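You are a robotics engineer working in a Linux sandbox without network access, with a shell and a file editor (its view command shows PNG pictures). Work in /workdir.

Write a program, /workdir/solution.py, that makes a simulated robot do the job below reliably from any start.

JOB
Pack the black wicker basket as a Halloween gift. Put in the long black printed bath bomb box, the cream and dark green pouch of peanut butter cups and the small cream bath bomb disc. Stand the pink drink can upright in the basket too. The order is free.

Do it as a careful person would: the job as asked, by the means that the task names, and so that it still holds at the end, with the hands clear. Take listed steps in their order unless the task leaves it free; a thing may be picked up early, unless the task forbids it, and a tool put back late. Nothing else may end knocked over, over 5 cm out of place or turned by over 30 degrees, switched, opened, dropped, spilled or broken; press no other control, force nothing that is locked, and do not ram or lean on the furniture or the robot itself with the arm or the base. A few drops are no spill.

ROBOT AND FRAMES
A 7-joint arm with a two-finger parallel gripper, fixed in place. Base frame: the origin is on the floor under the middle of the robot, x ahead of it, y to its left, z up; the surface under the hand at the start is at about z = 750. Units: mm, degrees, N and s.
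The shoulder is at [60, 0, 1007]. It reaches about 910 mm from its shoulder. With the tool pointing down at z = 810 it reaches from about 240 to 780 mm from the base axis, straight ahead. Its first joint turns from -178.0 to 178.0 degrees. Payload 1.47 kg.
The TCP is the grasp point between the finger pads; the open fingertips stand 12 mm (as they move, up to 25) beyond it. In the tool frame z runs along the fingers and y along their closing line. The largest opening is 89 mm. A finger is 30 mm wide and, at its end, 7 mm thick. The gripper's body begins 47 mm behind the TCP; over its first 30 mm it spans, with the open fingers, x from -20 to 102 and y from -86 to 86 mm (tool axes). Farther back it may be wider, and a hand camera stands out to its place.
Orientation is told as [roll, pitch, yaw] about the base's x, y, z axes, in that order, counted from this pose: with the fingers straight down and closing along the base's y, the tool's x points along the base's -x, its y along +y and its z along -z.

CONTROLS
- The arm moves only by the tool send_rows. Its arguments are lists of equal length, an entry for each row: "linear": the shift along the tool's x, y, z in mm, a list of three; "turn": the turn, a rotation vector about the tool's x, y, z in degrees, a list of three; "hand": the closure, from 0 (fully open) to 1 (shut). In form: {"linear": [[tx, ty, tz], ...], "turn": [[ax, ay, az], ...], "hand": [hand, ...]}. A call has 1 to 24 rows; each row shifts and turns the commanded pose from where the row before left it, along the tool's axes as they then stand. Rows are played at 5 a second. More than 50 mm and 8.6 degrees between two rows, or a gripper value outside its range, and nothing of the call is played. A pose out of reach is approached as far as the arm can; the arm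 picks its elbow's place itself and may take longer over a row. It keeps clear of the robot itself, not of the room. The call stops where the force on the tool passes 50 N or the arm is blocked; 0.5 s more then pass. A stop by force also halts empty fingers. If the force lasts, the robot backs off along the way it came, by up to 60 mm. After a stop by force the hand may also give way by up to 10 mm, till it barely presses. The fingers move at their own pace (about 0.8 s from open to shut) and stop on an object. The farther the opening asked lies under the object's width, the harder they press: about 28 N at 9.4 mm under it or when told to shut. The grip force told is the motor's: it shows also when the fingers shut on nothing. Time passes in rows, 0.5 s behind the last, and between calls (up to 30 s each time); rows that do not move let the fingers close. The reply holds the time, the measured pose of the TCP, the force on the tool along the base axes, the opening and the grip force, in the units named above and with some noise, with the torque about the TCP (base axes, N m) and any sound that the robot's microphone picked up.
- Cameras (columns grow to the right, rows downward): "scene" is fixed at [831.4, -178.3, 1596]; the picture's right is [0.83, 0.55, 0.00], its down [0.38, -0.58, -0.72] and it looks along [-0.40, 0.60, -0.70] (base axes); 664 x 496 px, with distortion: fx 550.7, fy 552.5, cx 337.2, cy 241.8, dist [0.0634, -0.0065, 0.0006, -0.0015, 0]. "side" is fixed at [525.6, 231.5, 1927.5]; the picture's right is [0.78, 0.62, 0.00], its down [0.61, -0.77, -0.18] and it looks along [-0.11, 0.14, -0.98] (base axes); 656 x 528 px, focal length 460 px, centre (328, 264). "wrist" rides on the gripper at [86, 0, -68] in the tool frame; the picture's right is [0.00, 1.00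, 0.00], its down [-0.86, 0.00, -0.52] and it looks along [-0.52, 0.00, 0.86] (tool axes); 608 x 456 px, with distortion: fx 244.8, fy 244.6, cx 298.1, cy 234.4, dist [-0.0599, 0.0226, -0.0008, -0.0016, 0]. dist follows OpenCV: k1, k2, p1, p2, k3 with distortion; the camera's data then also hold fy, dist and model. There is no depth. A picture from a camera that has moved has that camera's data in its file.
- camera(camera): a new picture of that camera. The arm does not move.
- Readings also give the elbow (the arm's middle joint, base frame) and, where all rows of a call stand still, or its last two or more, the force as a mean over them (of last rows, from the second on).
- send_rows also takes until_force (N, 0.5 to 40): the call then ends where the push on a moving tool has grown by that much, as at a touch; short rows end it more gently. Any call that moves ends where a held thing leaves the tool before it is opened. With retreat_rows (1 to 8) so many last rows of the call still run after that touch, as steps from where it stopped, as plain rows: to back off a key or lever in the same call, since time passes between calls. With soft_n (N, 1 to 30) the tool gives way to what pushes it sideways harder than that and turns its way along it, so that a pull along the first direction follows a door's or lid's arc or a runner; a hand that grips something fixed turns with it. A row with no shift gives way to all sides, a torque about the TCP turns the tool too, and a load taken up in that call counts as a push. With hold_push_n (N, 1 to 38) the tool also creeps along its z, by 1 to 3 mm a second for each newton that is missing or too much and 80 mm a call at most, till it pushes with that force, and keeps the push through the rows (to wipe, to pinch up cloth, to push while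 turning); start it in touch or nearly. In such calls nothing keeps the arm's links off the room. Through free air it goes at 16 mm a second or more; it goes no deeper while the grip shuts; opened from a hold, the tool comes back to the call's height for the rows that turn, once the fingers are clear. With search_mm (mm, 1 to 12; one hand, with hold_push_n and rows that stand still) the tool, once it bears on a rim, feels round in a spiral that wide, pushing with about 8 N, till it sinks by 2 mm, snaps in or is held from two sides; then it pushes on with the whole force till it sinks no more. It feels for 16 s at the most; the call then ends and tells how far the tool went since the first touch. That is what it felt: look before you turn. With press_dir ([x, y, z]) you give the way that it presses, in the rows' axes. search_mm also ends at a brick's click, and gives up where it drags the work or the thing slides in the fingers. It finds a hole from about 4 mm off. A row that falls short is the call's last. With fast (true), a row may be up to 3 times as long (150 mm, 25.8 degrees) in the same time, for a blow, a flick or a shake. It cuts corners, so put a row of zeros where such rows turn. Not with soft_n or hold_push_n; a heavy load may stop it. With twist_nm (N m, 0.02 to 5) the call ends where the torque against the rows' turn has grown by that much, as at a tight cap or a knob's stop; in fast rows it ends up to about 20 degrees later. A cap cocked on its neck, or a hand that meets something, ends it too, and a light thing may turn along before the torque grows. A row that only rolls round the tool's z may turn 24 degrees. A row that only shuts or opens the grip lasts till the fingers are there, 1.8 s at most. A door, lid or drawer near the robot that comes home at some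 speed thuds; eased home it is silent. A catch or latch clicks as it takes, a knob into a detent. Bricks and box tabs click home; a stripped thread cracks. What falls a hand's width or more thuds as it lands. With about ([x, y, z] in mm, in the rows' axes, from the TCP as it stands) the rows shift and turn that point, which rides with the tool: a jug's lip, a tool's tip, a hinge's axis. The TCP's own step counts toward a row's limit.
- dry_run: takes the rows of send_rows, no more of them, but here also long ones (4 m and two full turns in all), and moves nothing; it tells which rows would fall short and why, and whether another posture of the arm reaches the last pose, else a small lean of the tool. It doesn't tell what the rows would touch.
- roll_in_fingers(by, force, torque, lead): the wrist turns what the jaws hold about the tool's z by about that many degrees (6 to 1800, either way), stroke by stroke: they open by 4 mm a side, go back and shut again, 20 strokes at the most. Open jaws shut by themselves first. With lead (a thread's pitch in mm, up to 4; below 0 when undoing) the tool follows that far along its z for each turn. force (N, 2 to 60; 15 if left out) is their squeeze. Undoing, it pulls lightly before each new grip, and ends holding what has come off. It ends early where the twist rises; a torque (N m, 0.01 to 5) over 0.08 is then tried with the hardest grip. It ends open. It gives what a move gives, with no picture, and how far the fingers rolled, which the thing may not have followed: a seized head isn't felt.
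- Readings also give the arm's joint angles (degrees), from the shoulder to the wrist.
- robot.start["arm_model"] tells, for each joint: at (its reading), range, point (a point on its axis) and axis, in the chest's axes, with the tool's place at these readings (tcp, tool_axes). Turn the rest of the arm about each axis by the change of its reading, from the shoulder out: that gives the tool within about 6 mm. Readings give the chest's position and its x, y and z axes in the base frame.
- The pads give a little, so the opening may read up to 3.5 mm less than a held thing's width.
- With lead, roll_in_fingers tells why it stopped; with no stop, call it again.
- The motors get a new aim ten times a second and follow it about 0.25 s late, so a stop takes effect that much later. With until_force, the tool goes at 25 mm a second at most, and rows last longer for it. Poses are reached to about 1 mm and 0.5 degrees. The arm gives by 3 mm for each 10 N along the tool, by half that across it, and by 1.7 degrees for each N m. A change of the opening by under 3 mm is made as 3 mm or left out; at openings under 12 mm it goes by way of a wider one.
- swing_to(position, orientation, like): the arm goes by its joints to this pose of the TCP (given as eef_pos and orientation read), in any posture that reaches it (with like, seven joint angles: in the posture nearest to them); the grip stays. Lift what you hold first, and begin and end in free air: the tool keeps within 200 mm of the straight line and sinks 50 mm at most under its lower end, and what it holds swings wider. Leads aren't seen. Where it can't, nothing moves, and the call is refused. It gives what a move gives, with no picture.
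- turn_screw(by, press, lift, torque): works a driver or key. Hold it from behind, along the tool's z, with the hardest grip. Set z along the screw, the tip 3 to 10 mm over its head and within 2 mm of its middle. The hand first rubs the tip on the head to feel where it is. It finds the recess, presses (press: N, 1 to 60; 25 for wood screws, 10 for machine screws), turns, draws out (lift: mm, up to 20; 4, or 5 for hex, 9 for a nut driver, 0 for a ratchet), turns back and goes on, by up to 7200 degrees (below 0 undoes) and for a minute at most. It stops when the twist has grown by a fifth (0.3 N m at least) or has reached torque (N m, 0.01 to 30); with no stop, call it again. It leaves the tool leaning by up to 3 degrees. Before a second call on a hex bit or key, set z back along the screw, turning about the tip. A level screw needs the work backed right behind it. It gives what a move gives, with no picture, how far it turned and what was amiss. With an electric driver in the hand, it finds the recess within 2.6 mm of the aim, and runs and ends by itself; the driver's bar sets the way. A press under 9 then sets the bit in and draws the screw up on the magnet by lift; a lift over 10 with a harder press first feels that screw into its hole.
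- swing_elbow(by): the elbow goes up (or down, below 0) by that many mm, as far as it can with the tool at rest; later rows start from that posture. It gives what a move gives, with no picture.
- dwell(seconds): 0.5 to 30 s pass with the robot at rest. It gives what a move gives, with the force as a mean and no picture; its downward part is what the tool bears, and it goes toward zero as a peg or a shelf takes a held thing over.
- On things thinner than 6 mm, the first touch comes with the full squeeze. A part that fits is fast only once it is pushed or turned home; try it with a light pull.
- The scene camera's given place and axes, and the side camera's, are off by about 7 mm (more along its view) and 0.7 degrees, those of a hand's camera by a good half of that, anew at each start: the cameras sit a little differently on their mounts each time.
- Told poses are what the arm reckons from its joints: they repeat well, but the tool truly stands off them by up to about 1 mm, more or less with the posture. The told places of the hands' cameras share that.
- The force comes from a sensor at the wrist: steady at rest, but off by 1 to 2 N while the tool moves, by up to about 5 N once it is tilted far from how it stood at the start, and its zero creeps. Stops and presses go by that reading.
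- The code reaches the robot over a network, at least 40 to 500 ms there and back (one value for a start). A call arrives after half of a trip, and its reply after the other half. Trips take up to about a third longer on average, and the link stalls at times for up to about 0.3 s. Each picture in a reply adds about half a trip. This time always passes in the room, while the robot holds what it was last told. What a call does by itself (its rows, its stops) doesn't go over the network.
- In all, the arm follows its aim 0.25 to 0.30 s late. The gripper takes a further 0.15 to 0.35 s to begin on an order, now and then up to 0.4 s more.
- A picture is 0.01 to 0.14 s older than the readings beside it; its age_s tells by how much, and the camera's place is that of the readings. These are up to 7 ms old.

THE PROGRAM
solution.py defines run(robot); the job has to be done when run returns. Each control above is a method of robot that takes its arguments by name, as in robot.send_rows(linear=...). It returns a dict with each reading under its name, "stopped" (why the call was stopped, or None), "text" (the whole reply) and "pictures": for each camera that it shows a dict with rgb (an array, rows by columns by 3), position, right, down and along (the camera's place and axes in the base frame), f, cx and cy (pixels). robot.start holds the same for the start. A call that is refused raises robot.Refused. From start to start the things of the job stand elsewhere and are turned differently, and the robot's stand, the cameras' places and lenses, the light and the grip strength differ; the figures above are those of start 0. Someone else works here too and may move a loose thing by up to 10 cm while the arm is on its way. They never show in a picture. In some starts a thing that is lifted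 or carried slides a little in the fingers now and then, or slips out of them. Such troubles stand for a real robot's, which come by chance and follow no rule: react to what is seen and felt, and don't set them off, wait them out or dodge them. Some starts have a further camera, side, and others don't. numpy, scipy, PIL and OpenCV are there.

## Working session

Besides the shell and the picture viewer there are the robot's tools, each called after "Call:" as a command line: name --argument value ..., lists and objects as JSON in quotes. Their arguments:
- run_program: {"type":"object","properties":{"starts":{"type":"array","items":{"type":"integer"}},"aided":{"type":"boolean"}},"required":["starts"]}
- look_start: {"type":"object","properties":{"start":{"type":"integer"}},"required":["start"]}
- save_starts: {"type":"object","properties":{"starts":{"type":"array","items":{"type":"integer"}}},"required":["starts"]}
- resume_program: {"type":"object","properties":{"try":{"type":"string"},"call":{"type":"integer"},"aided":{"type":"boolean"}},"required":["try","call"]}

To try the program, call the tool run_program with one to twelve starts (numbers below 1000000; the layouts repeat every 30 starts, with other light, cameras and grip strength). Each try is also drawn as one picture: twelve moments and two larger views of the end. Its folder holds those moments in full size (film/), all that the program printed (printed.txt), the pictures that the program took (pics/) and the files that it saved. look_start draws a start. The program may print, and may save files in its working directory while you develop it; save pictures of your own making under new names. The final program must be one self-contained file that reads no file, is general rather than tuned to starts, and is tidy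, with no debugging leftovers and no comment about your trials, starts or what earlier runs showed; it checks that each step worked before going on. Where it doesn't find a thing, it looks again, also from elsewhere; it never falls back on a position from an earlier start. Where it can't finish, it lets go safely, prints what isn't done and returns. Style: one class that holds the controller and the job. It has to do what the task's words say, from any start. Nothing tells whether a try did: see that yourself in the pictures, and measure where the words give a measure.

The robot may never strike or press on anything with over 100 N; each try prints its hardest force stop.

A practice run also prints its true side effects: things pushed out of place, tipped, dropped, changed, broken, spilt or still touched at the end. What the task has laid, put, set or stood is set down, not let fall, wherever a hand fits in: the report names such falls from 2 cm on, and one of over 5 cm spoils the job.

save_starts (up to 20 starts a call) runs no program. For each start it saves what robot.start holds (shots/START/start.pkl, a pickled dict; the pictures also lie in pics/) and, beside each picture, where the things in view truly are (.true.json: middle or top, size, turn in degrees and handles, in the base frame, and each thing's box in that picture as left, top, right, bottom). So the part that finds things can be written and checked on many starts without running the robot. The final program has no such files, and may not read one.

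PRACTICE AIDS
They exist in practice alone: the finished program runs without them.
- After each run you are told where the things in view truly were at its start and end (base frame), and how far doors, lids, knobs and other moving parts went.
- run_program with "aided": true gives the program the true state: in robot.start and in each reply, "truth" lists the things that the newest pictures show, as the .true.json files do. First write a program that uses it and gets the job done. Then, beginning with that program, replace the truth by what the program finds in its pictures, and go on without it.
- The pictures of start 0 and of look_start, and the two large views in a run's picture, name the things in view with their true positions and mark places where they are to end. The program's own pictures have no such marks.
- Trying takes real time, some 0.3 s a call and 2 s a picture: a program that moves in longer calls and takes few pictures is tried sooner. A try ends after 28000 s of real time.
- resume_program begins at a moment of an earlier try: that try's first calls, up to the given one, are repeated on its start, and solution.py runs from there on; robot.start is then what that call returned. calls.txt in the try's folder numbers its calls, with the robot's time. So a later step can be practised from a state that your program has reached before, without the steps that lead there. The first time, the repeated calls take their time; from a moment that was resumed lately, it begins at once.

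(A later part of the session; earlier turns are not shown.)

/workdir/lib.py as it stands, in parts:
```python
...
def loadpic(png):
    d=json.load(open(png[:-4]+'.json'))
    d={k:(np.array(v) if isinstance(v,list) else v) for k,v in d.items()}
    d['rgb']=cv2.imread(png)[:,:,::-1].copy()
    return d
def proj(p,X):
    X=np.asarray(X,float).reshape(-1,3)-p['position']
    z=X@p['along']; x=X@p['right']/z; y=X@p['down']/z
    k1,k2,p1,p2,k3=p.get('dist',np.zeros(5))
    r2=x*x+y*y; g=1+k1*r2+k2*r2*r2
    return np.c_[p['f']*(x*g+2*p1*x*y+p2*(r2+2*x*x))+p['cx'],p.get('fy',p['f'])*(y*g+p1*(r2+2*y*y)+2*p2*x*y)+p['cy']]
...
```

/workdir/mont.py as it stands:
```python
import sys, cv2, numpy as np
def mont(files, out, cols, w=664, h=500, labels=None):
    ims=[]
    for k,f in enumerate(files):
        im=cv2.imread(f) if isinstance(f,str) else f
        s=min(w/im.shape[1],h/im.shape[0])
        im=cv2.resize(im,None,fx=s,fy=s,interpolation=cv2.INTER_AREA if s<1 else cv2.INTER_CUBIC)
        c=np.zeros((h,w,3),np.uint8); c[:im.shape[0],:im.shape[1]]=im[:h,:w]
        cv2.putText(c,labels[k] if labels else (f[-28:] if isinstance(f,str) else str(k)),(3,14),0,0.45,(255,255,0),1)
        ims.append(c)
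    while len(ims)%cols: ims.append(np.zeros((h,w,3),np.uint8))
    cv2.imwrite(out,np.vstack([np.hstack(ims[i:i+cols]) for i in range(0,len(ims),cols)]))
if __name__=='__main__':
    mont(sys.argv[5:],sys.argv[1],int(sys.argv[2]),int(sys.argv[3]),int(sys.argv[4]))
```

Call:
run_program --starts '[1,14,20]' --aided true

```text
start 1: the program crashed; ended at 16 s after 9 calls; force stops 0; side effects: peanut pouch is still touched; picture: runs/005_start1/film.png
truly, at the start (base frame, mm): black bath bomb box middle [706.0, -207.0, 804.0], turned 104.0 degrees; boo basket middle [465.0, -170.0, 846.0], turned 90.0 degrees; pouch of peanut butter cups middle [616.0, -646.0, 847.0], turned 56.0 degrees; drink can middle [716.0, 159.0, 807.0], turned -104.0 degrees; basket top [465.0, -170.0, 756.0], turned 90.0 degrees; bath bomb disc middle [582.0, 158.0, 773.0], turned -148.0 degrees
truly, at the end (base frame, mm): black bath bomb box middle [706.0, -207.0, 804.0], turned 104.0 degrees; boo basket middle [465.0, -170.0, 846.0], turned 90.0 degrees; pouch of peanut butter cups middle [619.0, -647.0, 845.0]; drink can middle [716.0, 159.0, 807.0], turned -104.0 degrees; basket top [465.0, -170.0, 756.0], turned 90.0 degrees; bath bomb disc middle [582.0, 158.0, 773.0], turned -148.0 degrees; wooden gift tag middle [495.0, -715.0, 752.0], turned 84.0 degrees; ink pad middle [434.0, -610.0, 757.0], turned 90.0 degrees; boo stamp middle [385.0, -710.0, 786.0], turned 100.0 degrees; ink pad lid middle [362.0, -610.0, 753.0], turned to 180.0 degrees (shut 0.0, open 180.0); pumpkin lamp middle [425.0, -850.0, 824.0], turned 90.0 degrees; wooden gift tag middle [730.0, -400.0, 752.0], turned 40.0 degrees; wooden gift tag middle [810.0, -375.0, 752.0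], turned 98.0 degrees; jar candle middle [970.0, -640.0, 799.0], turned 98.0 degrees; navy gift box middle [1000.0, -600.0, 816.0], turned 90.0 degrees; rolled socks middle [1026.0, -567.0, 775.0], turned 180.0 degrees
truly, parts that move: ink pad lid turns from 0 (shut) to 180 (open) degrees: 180 at the start, 180 to 180 on the way, 180 at the end; pumpkin lamp button slides from 0 (shut) to 2 (open) mm: -0 at the start, -0 to -0 on the way, -0 at the end
Traceback (most recent call last):
  File "solution.py", line 93, in run
    e.grip(1); e.show('shut',name); e.show('shut',name,True)
               ~~~~~~^^^^^^^^^^^^^
  File "solution.py", line 73, in show
    s.log(tag,'t',l['t'],'tcp',s.p,'open',l['opening'],'gf',l['grasp_force'],'F',l['force'],'j',np.round(l['joint angles']),'|',t['centre'],'yaw',t['yaw'],'tilt',t['tilt'],t['foot_top_z'],'inhand',np.round(s.R.T@(np.array(t['centre'])-s.p)))
                                                                                                                                                  ~^^^^^^^
KeyError: 'yaw'

start 14: the program crashed; ended at 15 s after 9 calls; force stops 0; side effects: peanut pouch is still touched; picture: runs/005_start14/film.png
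truly, at the start (base frame, mm): black bath bomb box middle [566.0, 593.0, 804.0], turned -43.0 degrees; boo basket middle [414.0, 244.0, 846.0], turned 135.0 degrees; pouch of peanut butter cups middle [786.0, 84.0, 847.0], turned -139.0 degrees; drink can middle [322.0, 602.0, 807.0], turned 68.0 degrees; basket top [414.0, 244.0, 756.0], turned 135.0 degrees; bath bomb disc middle [139.0, 397.0, 773.0], turned -144.0 degrees
truly, at the end (base frame, mm): black bath bomb box middle [566.0, 593.0, 804.0], turned -43.0 degrees; boo basket middle [414.0, 244.0, 846.0], turned 135.0 degrees; pouch of peanut butter cups middle [791.0, 79.0, 845.0]; drink can middle [322.0, 602.0, 807.0], turned 68.0 degrees; basket top [414.0, 244.0, 756.0], turned 135.0 degrees; bath bomb disc middle [139.0, 397.0, 773.0], turned -144.0 degrees; ink pad middle [703.0, -89.0, 757.0], turned 135.0 degrees; wooden gift tag middle [764.0, 269.0, 752.0], turned 85.0 degrees; wooden gift tag middle [820.0, -120.0, 752.0], turned 129.0 degrees; ink pad lid middle [652.0, -140.0, 753.0], turned to 180.0 degrees (shut 0.0, open 180.0); boo stamp middle [739.0, -194.0, 786.0], turned 145.0 degrees; wooden gift tag middle [803.0, 343.0, 752.0], turned 143.0 degrees; pumpkin lamp button middle [910.0, -221.0, 761.0], slid to -0.0 (shut 0.0, open 2.0); pumpkin lamp middle [866.0, -265.0, 824.0], turned 135.0 degrees; jar candle middle [1103.0, 269.0, 799.0], turned 143.0 degrees; navy gift box middle [1096.0, 318.0, 816.0], turned 135.0 degrees
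truly, parts that move: ink pad lid turns from 0 (shut) to 180 (open) degrees: 180 at the start, 180 to 180 on the way, 180 at the end; pumpkin lamp button slides from 0 (shut) to 2 (open) mm: -0 at the start, -0 to -0 on the way, -0 at the end
Traceback (most recent call last):
  File "solution.py", line 93, in run
    e.grip(1); e.show('shut',name); e.show('shut',name,True)
               ~~~~~~^^^^^^^^^^^^^
  File "solution.py", line 73, in show
    s.log(tag,'t',l['t'],'tcp',s.p,'open',l['opening'],'gf',l['grasp_force'],'F',l['force'],'j',np.round(l['joint angles']),'|',t['centre'],'yaw',t['yaw'],'tilt',t['tilt'],t['foot_top_z'],'inhand',np.round(s.R.T@(np.array(t['centre'])-s.p)))
                                                                                                                                                  ~^^^^^^^
KeyError: 'yaw'

start 20: the program crashed; ended at 14 s after 9 calls; force stops 0; side effects: peanut pouch is still touched; picture: runs/005_start20/film.png
truly, at the start (base frame, mm): black bath bomb box middle [730.0, 435.0, 804.0], turned 107.0 degrees; boo basket middle [484.0, 244.0, 846.0], turned 135.0 degrees; pouch of peanut butter cups middle [845.0, 55.0, 847.0], turned -56.0 degrees; drink can middle [316.0, 480.0, 807.0], turned -24.0 degrees; basket top [484.0, 244.0, 756.0], turned 135.0 degrees; bath bomb disc middle [210.0, 575.0, 773.0], turned 126.0 degrees
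truly, at the end (base frame, mm): black bath bomb box middle [730.0, 435.0, 804.0], turned 107.0 degrees; boo basket middle [484.0, 244.0, 846.0], turned 135.0 degrees; pouch of peanut butter cups middle [851.0, 58.0, 843.0]; drink can middle [316.0, 480.0, 807.0], turned -24.0 degrees; basket top [484.0, 244.0, 756.0], turned 135.0 degrees; bath bomb disc middle [210.0, 575.0, 773.0], turned 126.0 degrees; ink pad middle [774.0, -89.0, 757.0], turned 135.0 degrees; wooden gift tag middle [891.0, -120.0, 752.0], turned 129.0 degrees; wooden gift tag middle [834.0, 269.0, 752.0], turned 85.0 degrees; ink pad lid middle [723.0, -140.0, 753.0], turned to 180.0 degrees (shut 0.0, open 180.0); boo stamp middle [810.0, -194.0, 786.0], turned 145.0 degrees; wooden gift tag middle [873.0, 343.0, 752.0], turned 143.0 degrees; pumpkin lamp middle [937.0, -265.0, 824.0], turned 135.0 degrees; jar candle middle [1174.0, 269.0, 799.0], turned 143.0 degrees; navy gift box middle [1167.0, 318.0, 816.0], turned 135.0 degrees
truly, parts that move: ink pad lid turns from 0 (shut) to 180 (open) degrees: 180 at the start, 180 to 180 on the way, 180 at the end
Traceback (most recent call last):
  File "solution.py", line 93, in run
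    e.grip(1); e.show('shut',name); e.show('shut',name,True)
               ~~~~~~^^^^^^^^^^^^^
  File "solution.py", line 73, in show
    s.log(tag,'t',l['t'],'tcp',s.p,'open',l['opening'],'gf',l['grasp_force'],'F',l['force'],'j',np.round(l['joint angles']),'|',t['centre'],'yaw',t['yaw'],'tilt',t['tilt'],t['foot_top_z'],'inhand',np.round(s.R.T@(np.array(t['centre'])-s.p)))
                                                                                                                                                  ~^^^^^^^
KeyError: 'yaw'
```

```bash
cd /workdir; cat runs/005_start*/log.txt | cut -c1-260; sed -i "s/t\['yaw'\],'tilt',t\['tilt'\],t\['foot_top_z'\]/t.get('yaw'),'tilt',t.get('tilt'),t.get('foot_top_z'),{k:v for k,v in t.items() if k not in('name','centre','yaw','tilt','foot_top_z','size','box')}/" exp_base.py solution.py
```

```text
pouch of peanut butter cups -39 0
pre t 6.0 tcp [ 550.6 -600.5  997.3] open 88.8 gf 0.0 F [-0.5, -0.2, 0.2] j [-52.  38.  -1.  74.  22.  33.  56.] | [616.0, -646.0, 847.0] yaw 56.0 tilt 0 [750.0, 945.0] inhand [  1.  32. 167.]
at t 12.5 tcp [ 607.7 -640.4  911.8] open 88.8 gf 0.1 F [-1.0, 0.1, 0.0] j [-51.  63.  -2.  45.  21.  36.  60.] | [616.0, -646.0, 847.0] yaw 56.0 tilt 0 [750.0, 945.0] inhand [ 0. 33. 57.]
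pouch of peanut butter cups 0 15
pre t 6.2 tcp [ 771.3   58.2 1019.9] open 88.8 gf 0.0 F [0.1, 0.4, 0.5] j [  2.  45.   0.  47.   9.  77. -41.] | [786.0, 84.0, 847.0] yaw -139.0 tilt 0 [750.0, 945.0] inhand [-17. -10. 174.]
at t 12.6 tcp [793.1  76.5 911. ] open 88.8 gf 0.0 F [-0.1, 0.3, 0.4] j [  3.  51.   1.  55.  10.  63. -41.] | [786.0, 84.0, 847.0] yaw -139.0 tilt 0 [750.0, 945.0] inhand [-17. -10.  62.]
pouch of peanut butter cups 27 0
pre t 5.3 tcp [ 811.4   32.7 1010.4] open 88.9 gf 0.1 F [-0.1, 0.3, 0.3] j [-2. 43.  1. 57. 17. 59. 49.] | [845.0, 55.0, 847.0] yaw -56.0 tilt 0 [750.0, 945.0] inhand [ -0.  38. 164.]
at t 10.8 tcp [853.   60.2 912.3] open 88.9 gf 0.0 F [-0.4, 0.0, 0.3] j [ 0. 59.  1. 45. 16. 54. 50.] | [845.0, 55.0, 847.0] yaw -56.0 tilt 0 [750.0, 945.0] inhand [-0. 38. 54.]
```

Call:
run_program --starts '[1,20]' --aided true

```text
start 1: the program ran to its end; ended at 63 s after 48 calls; force stops 0; side effects: peanut pouch was dropped, not set down; pouch of peanut butter cups was let fall 19 cm into its place; picture: runs/006_start1/film.png
truly, at the start (base frame, mm): black bath bomb box middle [706.0, -207.0, 804.0], turned 104.0 degrees; boo basket middle [465.0, -170.0, 846.0], turned 90.0 degrees; pouch of peanut butter cups middle [616.0, -646.0, 847.0], turned 56.0 degrees; drink can middle [716.0, 159.0, 807.0], turned -104.0 degrees; basket top [465.0, -170.0, 756.0], turned 90.0 degrees; bath bomb disc middle [582.0, 158.0, 773.0], turned -148.0 degrees
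truly, at the end (base frame, mm): black bath bomb box middle [707.0, -207.0, 804.0], turned 104.0 degrees; boo basket middle [477.0, -148.0, 846.0], turned 97.0 degrees; pouch of peanut butter cups middle [705.0, -468.0, 775.0]; drink can middle [716.0, 159.0, 807.0], turned -104.0 degrees; basket top [477.0, -148.0, 756.0], turned 97.0 degrees; bath bomb disc middle [582.0, 158.0, 773.0], turned -148.0 degrees; bath bomb box flap middle [676.0, -84.0, 803.0], turned to 0.0 degrees (shut 0.0, open 150.0); wooden gift tag middle [810.0, -375.0, 752.0], turned 98.0 degrees; wooden gift tag middle [734.0, -405.0, 752.0], turned 44.0 degrees
truly, parts that move: ink pad lid turns from 0 (shut) to 180 (open) degrees: 180 at the start, 180 to 180 on the way, 180 at the end; pumpkin lamp button slides from 0 (shut) to 2 (open) mm: -0 at the start, -0 to -0 on the way, -0 at the end; bath bomb box flap turns from 0 (shut) to 150 (open) degrees: 0 at the start, 0 to 0 on the way, 0 at the end

start 20: the program ran to its end; ended at 57 s after 48 calls; force stops 0; side effects: none; picture: runs/006_start20/film.png
truly, at the start (base frame, mm): black bath bomb box middle [730.0, 435.0, 804.0], turned 107.0 degrees; boo basket middle [484.0, 244.0, 846.0], turned 135.0 degrees; pouch of peanut butter cups middle [845.0, 55.0, 847.0], turned -56.0 degrees; drink can middle [316.0, 480.0, 807.0], turned -24.0 degrees; basket top [484.0, 244.0, 756.0], turned 135.0 degrees; bath bomb disc middle [210.0, 575.0, 773.0], turned 126.0 degrees
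truly, at the end (base frame, mm): black bath bomb box middle [650.0, 382.0, 804.0], turned 107.0 degrees; boo basket middle [484.0, 244.0, 846.0], turned 135.0 degrees; pouch of peanut butter cups middle [737.0, 64.0, 845.0]; drink can middle [316.0, 480.0, 807.0], turned -24.0 degrees; basket top [484.0, 244.0, 756.0], turned 135.0 degrees; bath bomb disc middle [210.0, 575.0, 773.0], turned 126.0 degrees; wooden gift tag middle [834.0, 269.0, 752.0], turned 85.0 degrees; wooden gift tag middle [873.0, 343.0, 752.0], turned 143.0 degrees
truly, parts that move: ink pad lid turns from 0 (shut) to 180 (open) degrees: 180 at the start, 180 to 180 on the way, 180 at the end; bath bomb box flap turns from 0 (shut) to 150 (open) degrees: 0 at the start, 0 to 0 on the way, 0 at the end
```

```bash
cd /workdir; cat runs/006_start*/log.txt | grep -v "^chest\|^elbow\|^joint\|^eef\|^orient\|^grasp\|^opening\|^t:\|^ft_" | sed 's/ j \[[^]]*\]//; s/None//g' | cut -c1-230; python3 - <<'E'
from lib import *
from mont import mont
ims=[]
for d in ['runs/006_start1','runs/006_start20']:
    F=sorted(glob.glob(d+'/pics/*wrist.png'))[2:7]; ims+=F
F=sorted(glob.glob('runs/006_start20/pics/*scene.png'))[2:7]
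for f in F:
    p=loadpic(f); u,v=proj(p,[800,60,880])[0]; ims.append(cv2.getRectSubPix(cv2.imread(f),(300,240),(u,v)))
mont(ims,'v/a.png',5,380,290)
E
```

```text
pouch of peanut butter cups -39 0
pre t 5.8 tcp [ 550.1 -601.4  997.1] open 88.8 gf 0.0 F [-0.8, -0.3, -0.9] | [616.0, -646.0, 847.0] yaw 56.0 tilt 0 [750.0, 945.0] {} inhand [  0.  33. 167.]
at t 12.2 tcp [ 607.8 -640.6  912.5] open 88.8 gf 0.1 F [-1.1, 0.1, -0.2] | [616.0, -646.0, 847.0] yaw 56.0 tilt 0 [750.0, 945.0] {} inhand [-1. 33. 57.]
shut t 15.7 tcp [ 607.7 -640.7  912.8] open 1.5 gf 20.8 F [-0.9, 0.2, -0.3] | [619.0, -648.0, 844.0] yaw  tilt   {'corners': [[568.0, -712.0, 938.0], [584.0, -721.0, 886.0], [672.0, -588.0, 873.0], [647.0, -570.0, 936.0]], 'top_z'
shut t 15.7 tcp [ 607.7 -640.7  912.8] open 1.5 gf 20.8 F [-0.9, 0.2, -0.3] | [619.0, -648.0, 844.0] yaw  tilt   {'corners': [[569.0, -712.0, 938.0], [586.0, -721.0, 886.0], [672.0, -588.0, 872.0], [646.0, -569.0, 935.0]], 'top_z'
lift t 18.3 tcp [ 601.  -632.9  940.2] open 1.5 gf 21.2 F [-0.7, -0.1, -2.8] | [615.0, -645.0, 862.0] yaw  tilt   {'corners': [[557.0, -705.0, 956.0], [575.0, -714.0, 906.0], [670.0, -586.0, 888.0], [646.0, -562.0, 951.0]], 'top_z
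straight t 22.0 tcp [ 528.2 -546.6  960.3] open 1.2 gf 20.4 F [-0.3, -0.4, -2.1] | [533.0, -551.0, 868.0] yaw  tilt   {'corners': [[476.0, -605.0, 771.0], [493.0, -624.0, 965.0], [589.0, -493.0, 909.0], [574.0, -486.0, 770.0]], 't
STOP t: 26.0
force: [-0.4, -0.2, 1.0]
stopped in row 2: the force on the tool changed by as much as was asked; the commanded pose now lies on the row's line, as far along as the tool got
down t 26.0 tcp [ 522. -540.  926.] open 1.5 gf 20.8 F [-0.4, -0.2, 1.0] | [524.0, -546.0, 843.0] yaw  tilt   {'corners': [[471.0, -602.0, 751.0], [484.0, -615.0, 941.0], [582.0, -487.0, 882.0], [575.0, -479.0, 925.0]], 'top_z': 9
force: [-0.4, -0.2, 1.0]
stopped in row 2: the force on the tool changed by as much as was asked; the commanded pose now lies on the row's line, as far along as the tool got
open t 27.9 tcp [ 521.7 -540.2  924.7] open 62.4 gf 0.1 F [0.3, -0.4, -0.3] | [515.0, -539.0, 846.0] yaw  tilt   {'corners': [[460.0, -600.0, 943.0], [494.0, -601.0, 764.0], [568.0, -480.0, 873.0], [552.0, -461.0, 940.0]], 'top_z'
away t 30.1 tcp [ 521.9 -540.3  939. ] open 62.1 gf 0.2 F [0.0, 0.3, -1.9] | [508.0, -529.0, 849.0] yaw  tilt   {'corners': [[476.0, -604.0, 920.0], [482.0, -607.0, 947.0], [544.0, -456.0, 889.0], [537.0, -450.0, 933.0]], 'top_z':
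black bath bomb box 0 0
pre t 37.0 tcp [ 705.7 -209.1  940.8] open 88.8 gf 0.1 F [-0.1, -0.6, 0.0] | [706.0, -207.0, 804.0] yaw 104.0 tilt 0 [750.0, 857.0] {} inhand [ -2.  -1. 137.]
at t 44.2 tcp [ 706.5 -206.5  829.6] open 88.8 gf 0.1 F [1.7, -0.6, 2.5] | [706.0, -207.0, 804.0] yaw 104.0 tilt 0 [750.0, 857.0] {} inhand [ 0.  0. 26.]
shut t 47.5 tcp [ 706.4 -207.1  828.4] open 35.7 gf 23.9 F [0.1, -0.1, 0.0] | [706.0, -207.0, 804.0] yaw 104.0 tilt 0 [750.0, 858.0] {} inhand [-0.  0. 24.]
shut t 47.5 tcp [ 706.4 -207.1  828.4] open 35.7 gf 23.9 F [0.1, -0.1, 0.0] | [706.0, -207.0, 804.0] yaw 104.0 tilt 0 [750.0, 858.0] {} inhand [-0.  0. 24.]
lift t 50.3 tcp [ 695.8 -203.7  859. ] open 35.7 gf 23.6 F [0.1, -0.2, -0.7] | [696.0, -203.0, 834.0] yaw 104.0 tilt 0 [780.0, 889.0] {} inhand [-1. -0. 25.]
straight t 52.9 tcp [ 705.5 -207.   880.1] open 35.7 gf 24.1 F [0.2, 0.0, -0.5] | [705.0, -206.0, 856.0] yaw 104.0 tilt 0 [801.0, 910.0] {} inhand [-1.  0. 24.]
STOP t: 57.3
force: [0.2, 0.1, 0.9]
stopped in row 2: the force on the tool changed by as much as was asked; the commanded pose now lies on the row's line, as far along as the tool got
down t 57.3 tcp [ 707.1 -207.   828.4] open 35.7 gf 24.2 F [0.2, 0.1, 0.9] | [707.0, -207.0, 804.0] yaw 104.0 tilt 0 [750.0, 858.0] {} inhand [-0.  0. 24.]
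force: [0.2, 0.1, 0.9]
stopped in row 2: the force on the tool changed by as much as was asked; the commanded pose now lies on the row's line, as far along as the tool got
open t 58.8 tcp [ 707.1 -207.   828.4] open 62.4 gf 0.1 F [0.3, 0.0, 0.3] | [707.0, -207.0, 804.0] yaw 104.0 tilt 0 [750.0, 857.0] {} inhand [-0.  0. 24.]
away t 61.5 tcp [ 706.8 -207.4  929.1] open 62.4 gf 0.1 F [0.2, -0.1, 0.2] | [707.0, -207.0, 804.0] yaw 104.0 tilt 0 [750.0, 857.0] {} inhand [ -0.   0. 125.]
pouch of peanut butter cups 27 0
pre t 6.7 tcp [ 812.1   33.4 1011. ] open 88.9 gf 0.1 F [-0.2, 0.0, 0.2] | [845.0, 55.0, 847.0] yaw -56.0 tilt 0 [750.0, 945.0] {} inhand [  0.  39. 164.]
at t 12.5 tcp [852.9  60.8 912.2] open 88.9 gf 0.1 F [-0.3, 0.1, 0.1] | [845.0, 55.0, 847.0] yaw -56.0 tilt 0 [750.0, 945.0] {} inhand [ 1. 39. 54.]
shut t 18.6 tcp [853.   61.1 911.9] open 1.5 gf 13.9 F [-0.2, 0.0, 0.5] | [854.0, 61.0, 844.0] yaw  tilt   {'corners': [[887.0, -10.0, 751.0], [916.0, 8.0, 914.0], [816.0, 134.0, 900.0], [801.0, 117.0, 751.0]], 'top_z': 938.0} inh
shut t 18.6 tcp [853.   61.1 911.9] open 1.5 gf 13.9 F [-0.2, 0.0, 0.5] | [854.0, 61.0, 844.0] yaw  tilt   {'corners': [[887.0, -10.0, 751.0], [916.0, 8.0, 914.0], [816.0, 134.0, 900.0], [801.0, 117.0, 751.0]], 'top_z': 938.0} inh
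lift t 20.5 tcp [843.4  59.7 941.6] open 1.5 gf 14.1 F [-0.1, 0.0, -1.7] | [849.0, 69.0, 864.0] yaw  tilt   {'corners': [[785.0, 117.0, 959.0], [887.0, -11.0, 949.0], [903.0, 4.0, 914.0], [801.0, 138.0, 772.0]], 'top_z': 961.0} in
straight t 23.3 tcp [745.3  51.9 962.2] open 1.5 gf 13.8 F [0.2, 0.2, -2.7] | [742.0, 58.0, 878.0] yaw  tilt   {'corners': [[794.0, -16.0, 967.0], [798.0, -10.0, 941.0], [695.0, 129.0, 787.0], [690.0, 106.0, 799.0]], 'top_z': 981.
STOP t: 26.6
force: [0.0, 0.4, 0.4]
stopped in row 2: the force on the tool changed by as much as was asked; the commanded pose now lies on the row's line, as far along as the tool got
down t 26.6 tcp [746.   52.5 918. ] open 1.5 gf 14.0 F [0.0, 0.4, 0.4] | [741.0, 59.0, 844.0] yaw  tilt   {'corners': [[796.0, -11.0, 931.0], [800.0, -7.0, 905.0], [693.0, 128.0, 752.0], [689.0, 105.0, 765.0]], 'top_z': 946.0} inh
force: [0.0, 0.4, 0.4]
stopped in row 2: the force on the tool changed by as much as was asked; the commanded pose now lies on the row's line, as far along as the tool got
open t 28.1 tcp [746.2  52.5 917.2] open 62.3 gf 0.1 F [-0.3, 0.0, -0.1] | [736.0, 63.0, 845.0] yaw  tilt   {'corners': [[778.0, -9.0, 936.0], [791.0, -1.0, 913.0], [691.0, 130.0, 902.0], [678.0, 121.0, 939.0]], 'top_z': 941.0} in
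away t 30.4 tcp [744.9  52.9 975.7] open 62.3 gf 0.1 F [-0.1, 0.0, 0.2] | [737.0, 64.0, 845.0] yaw  tilt   {'corners': [[779.0, -4.0, 872.0], [793.0, 2.0, 913.0], [691.0, 132.0, 916.0], [682.0, 125.0, 941.0]], 'top_z': 942.0} inha
black bath bomb box -24 0
pre t 37.8 tcp [687.1 421.8 931.2] open 88.9 gf 0.1 F [-0.6, -0.1, 0.4] | [730.0, 435.0, 804.0] yaw 107.0 tilt 0 [750.0, 857.0] {} inhand [  0. -11. 134.]
at t 43.5 tcp [729.2 435.3 830.7] open 88.9 gf 0.0 F [-0.4, 0.0, 0.5] | [730.0, 435.0, 804.0] yaw 107.0 tilt 0 [750.0, 857.0] {} inhand [ -0. -10.  25.]
shut t 45.6 tcp [729.5 435.3 830. ] open 35.7 gf 16.8 F [-0.6, -0.2, -0.2] | [741.0, 438.0, 807.0] yaw 107.0 tilt 24 [750.0, 863.0] {} inhand [-1.  1. 26.]
shut t 45.6 tcp [729.5 435.3 830. ] open 35.7 gf 16.8 F [-0.6, -0.2, -0.2] | [741.0, 438.0, 806.0] yaw 107.0 tilt 25 [750.0, 863.0] {} inhand [-1.  1. 27.]
lift t 47.4 tcp [721.3 429.4 858.5] open 35.3 gf 27.7 F [-0.5, 0.0, -0.3] | [733.0, 432.0, 836.0] yaw 107.0 tilt 25 [780.0, 893.0] {} inhand [-1.  2. 25.]
straight t 49.7 tcp [649.3 382.7 881.4] open 35.3 gf 28.1 F [0.3, 0.4, -1.0] | [650.0, 382.0, 855.0] yaw 107.0 tilt 1 [800.0, 910.0] {} inhand [-1.  0. 26.]
STOP t: 53.3
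force: [-0.1, -0.1, 0.4]
stopped in row 2: the force on the tool changed by as much as was asked; the commanded pose now lies on the row's line, as far along as the tool got
down t 53.3 tcp [649.7 382.8 830.2] open 35.3 gf 28.2 F [-0.1, -0.1, 0.4] | [650.0, 382.0, 804.0] yaw 107.0 tilt 0 [750.0, 858.0] {} inhand [-1.  0. 26.]
force: [-0.1, -0.1, 0.4]
stopped in row 2: the force on the tool changed by as much as was asked; the commanded pose now lies on the row's line, as far along as the tool got
open t 54.6 tcp [649.7 382.8 830.1] open 62.3 gf 0.1 F [-0.2, 0.0, -0.1] | [650.0, 382.0, 804.0] yaw 107.0 tilt 0 [750.0, 857.0] {} inhand [-1.  0. 26.]
away t 56.5 tcp [649.1 382.  930.7] open 62.3 gf 0.0 F [-0.3, 0.1, -0.1] | [650.0, 382.0, 804.0] yaw 107.0 tilt 0 [750.0, 857.0] {} inhand [ -0.   0. 127.]
```

View /workdir/v/a.png

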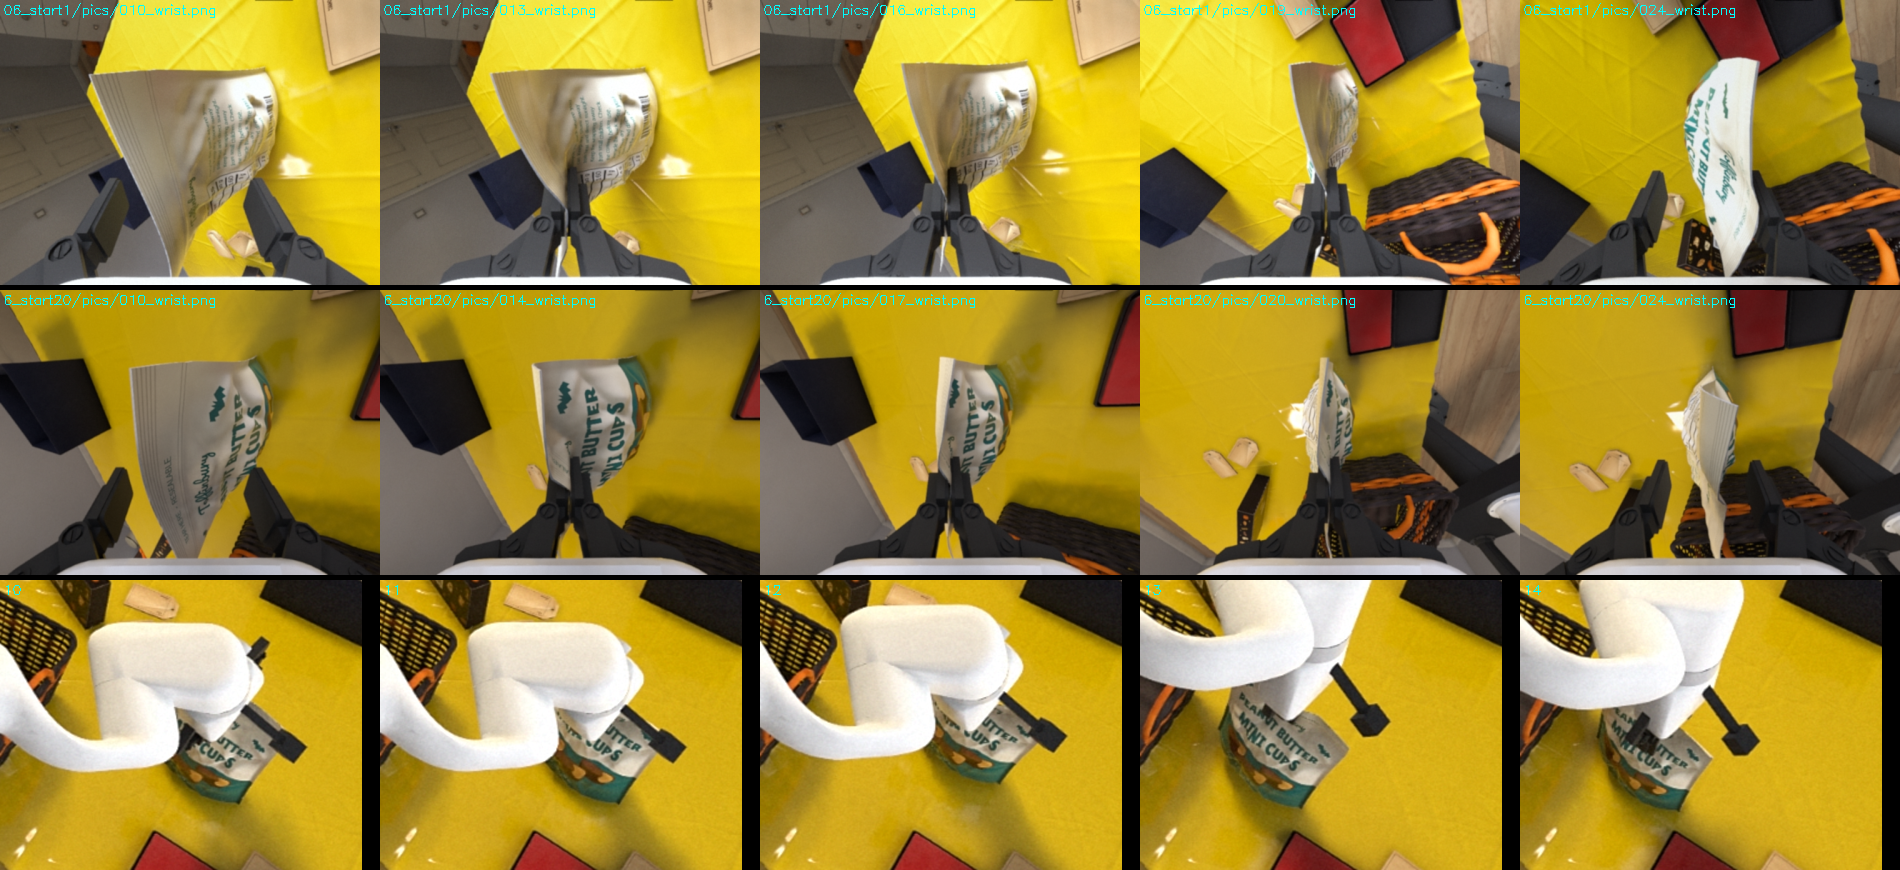

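```bash
cd /workdir; cat runs/006_start1/calls.txt | sed -n '19,32p' | tr '\n' ';'; ls runs/006_start1/film runs/006_start1/pics | tr '\n' ' '; python3 - <<'E'
from lib import *
from mont import mont
F=sorted(glob.glob('runs/006_start1/pics/*wrist.png'))[6:9]+sorted(glob.glob('runs/006_start1/film/*'))[4:7]
mont(F,'v/a.png',3,608,456)
E
```

```text
19 27.9 s send_rows;20 28.2 s camera;21 28.8 s camera;22 30.1 s send_rows;23 30.5 s camera;24 31.1 s camera;25 32.6 s send_rows;26 34.3 s swing_to;27 37.0 s send_rows;28 37.4 s camera;29 37.9 s camera;30 44.2 s send_rows;31 44.6 s camera;32 45.2 s camera;runs/006_start1/film: 00_0s.png 01_6s.png 02_13s.png 03_19s.png 04_28s.png 05_30s.png 06_37s.png 07_44s.png 08_48s.png 09_53s.png 10_59s.png 11_63s.png  runs/006_start1/pics: 000_scene.json 000_scene.png 000_side.json 000_side.png 000_wrist.json 000_wrist.png 005_scene.json 005_scene.png 006_wrist.json 006_wrist.png 009_scene.json 009_scene.png 010_wrist.json 010_wrist.png 012_scene.json 012_scene.png 013_wrist.json 013_wrist.png 015_scene.json 015_scene.png 016_wrist.json 016_wrist.png 018_scene.json 018_scene.png 019_wrist.json 019_wrist.png 023_scene.json 023_scene.png 024_wrist.json 024_wrist.png 026_scene.json 026_scene.png 027_wrist.json 027_wrist.png 032_scene.json 032_scene.png 033_wrist.json 033_wrist.png 036_scene.json 036_scene.png 037_wrist.json 037_wrist.png 039_scene.json 039_scene.png 040_wrist.json 040_wrist.png 042_scene.json 042_scene.png 043_wrist.json 043_wrist.png 045_scene.json 045_scene.png 046_wrist.json 046_wrist.png 050_scene.json 050_scene.png 051_wrist.json 051_wrist.png 053_scene.json 053_scene.png 054_wrist.json 054_wrist.png 
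```

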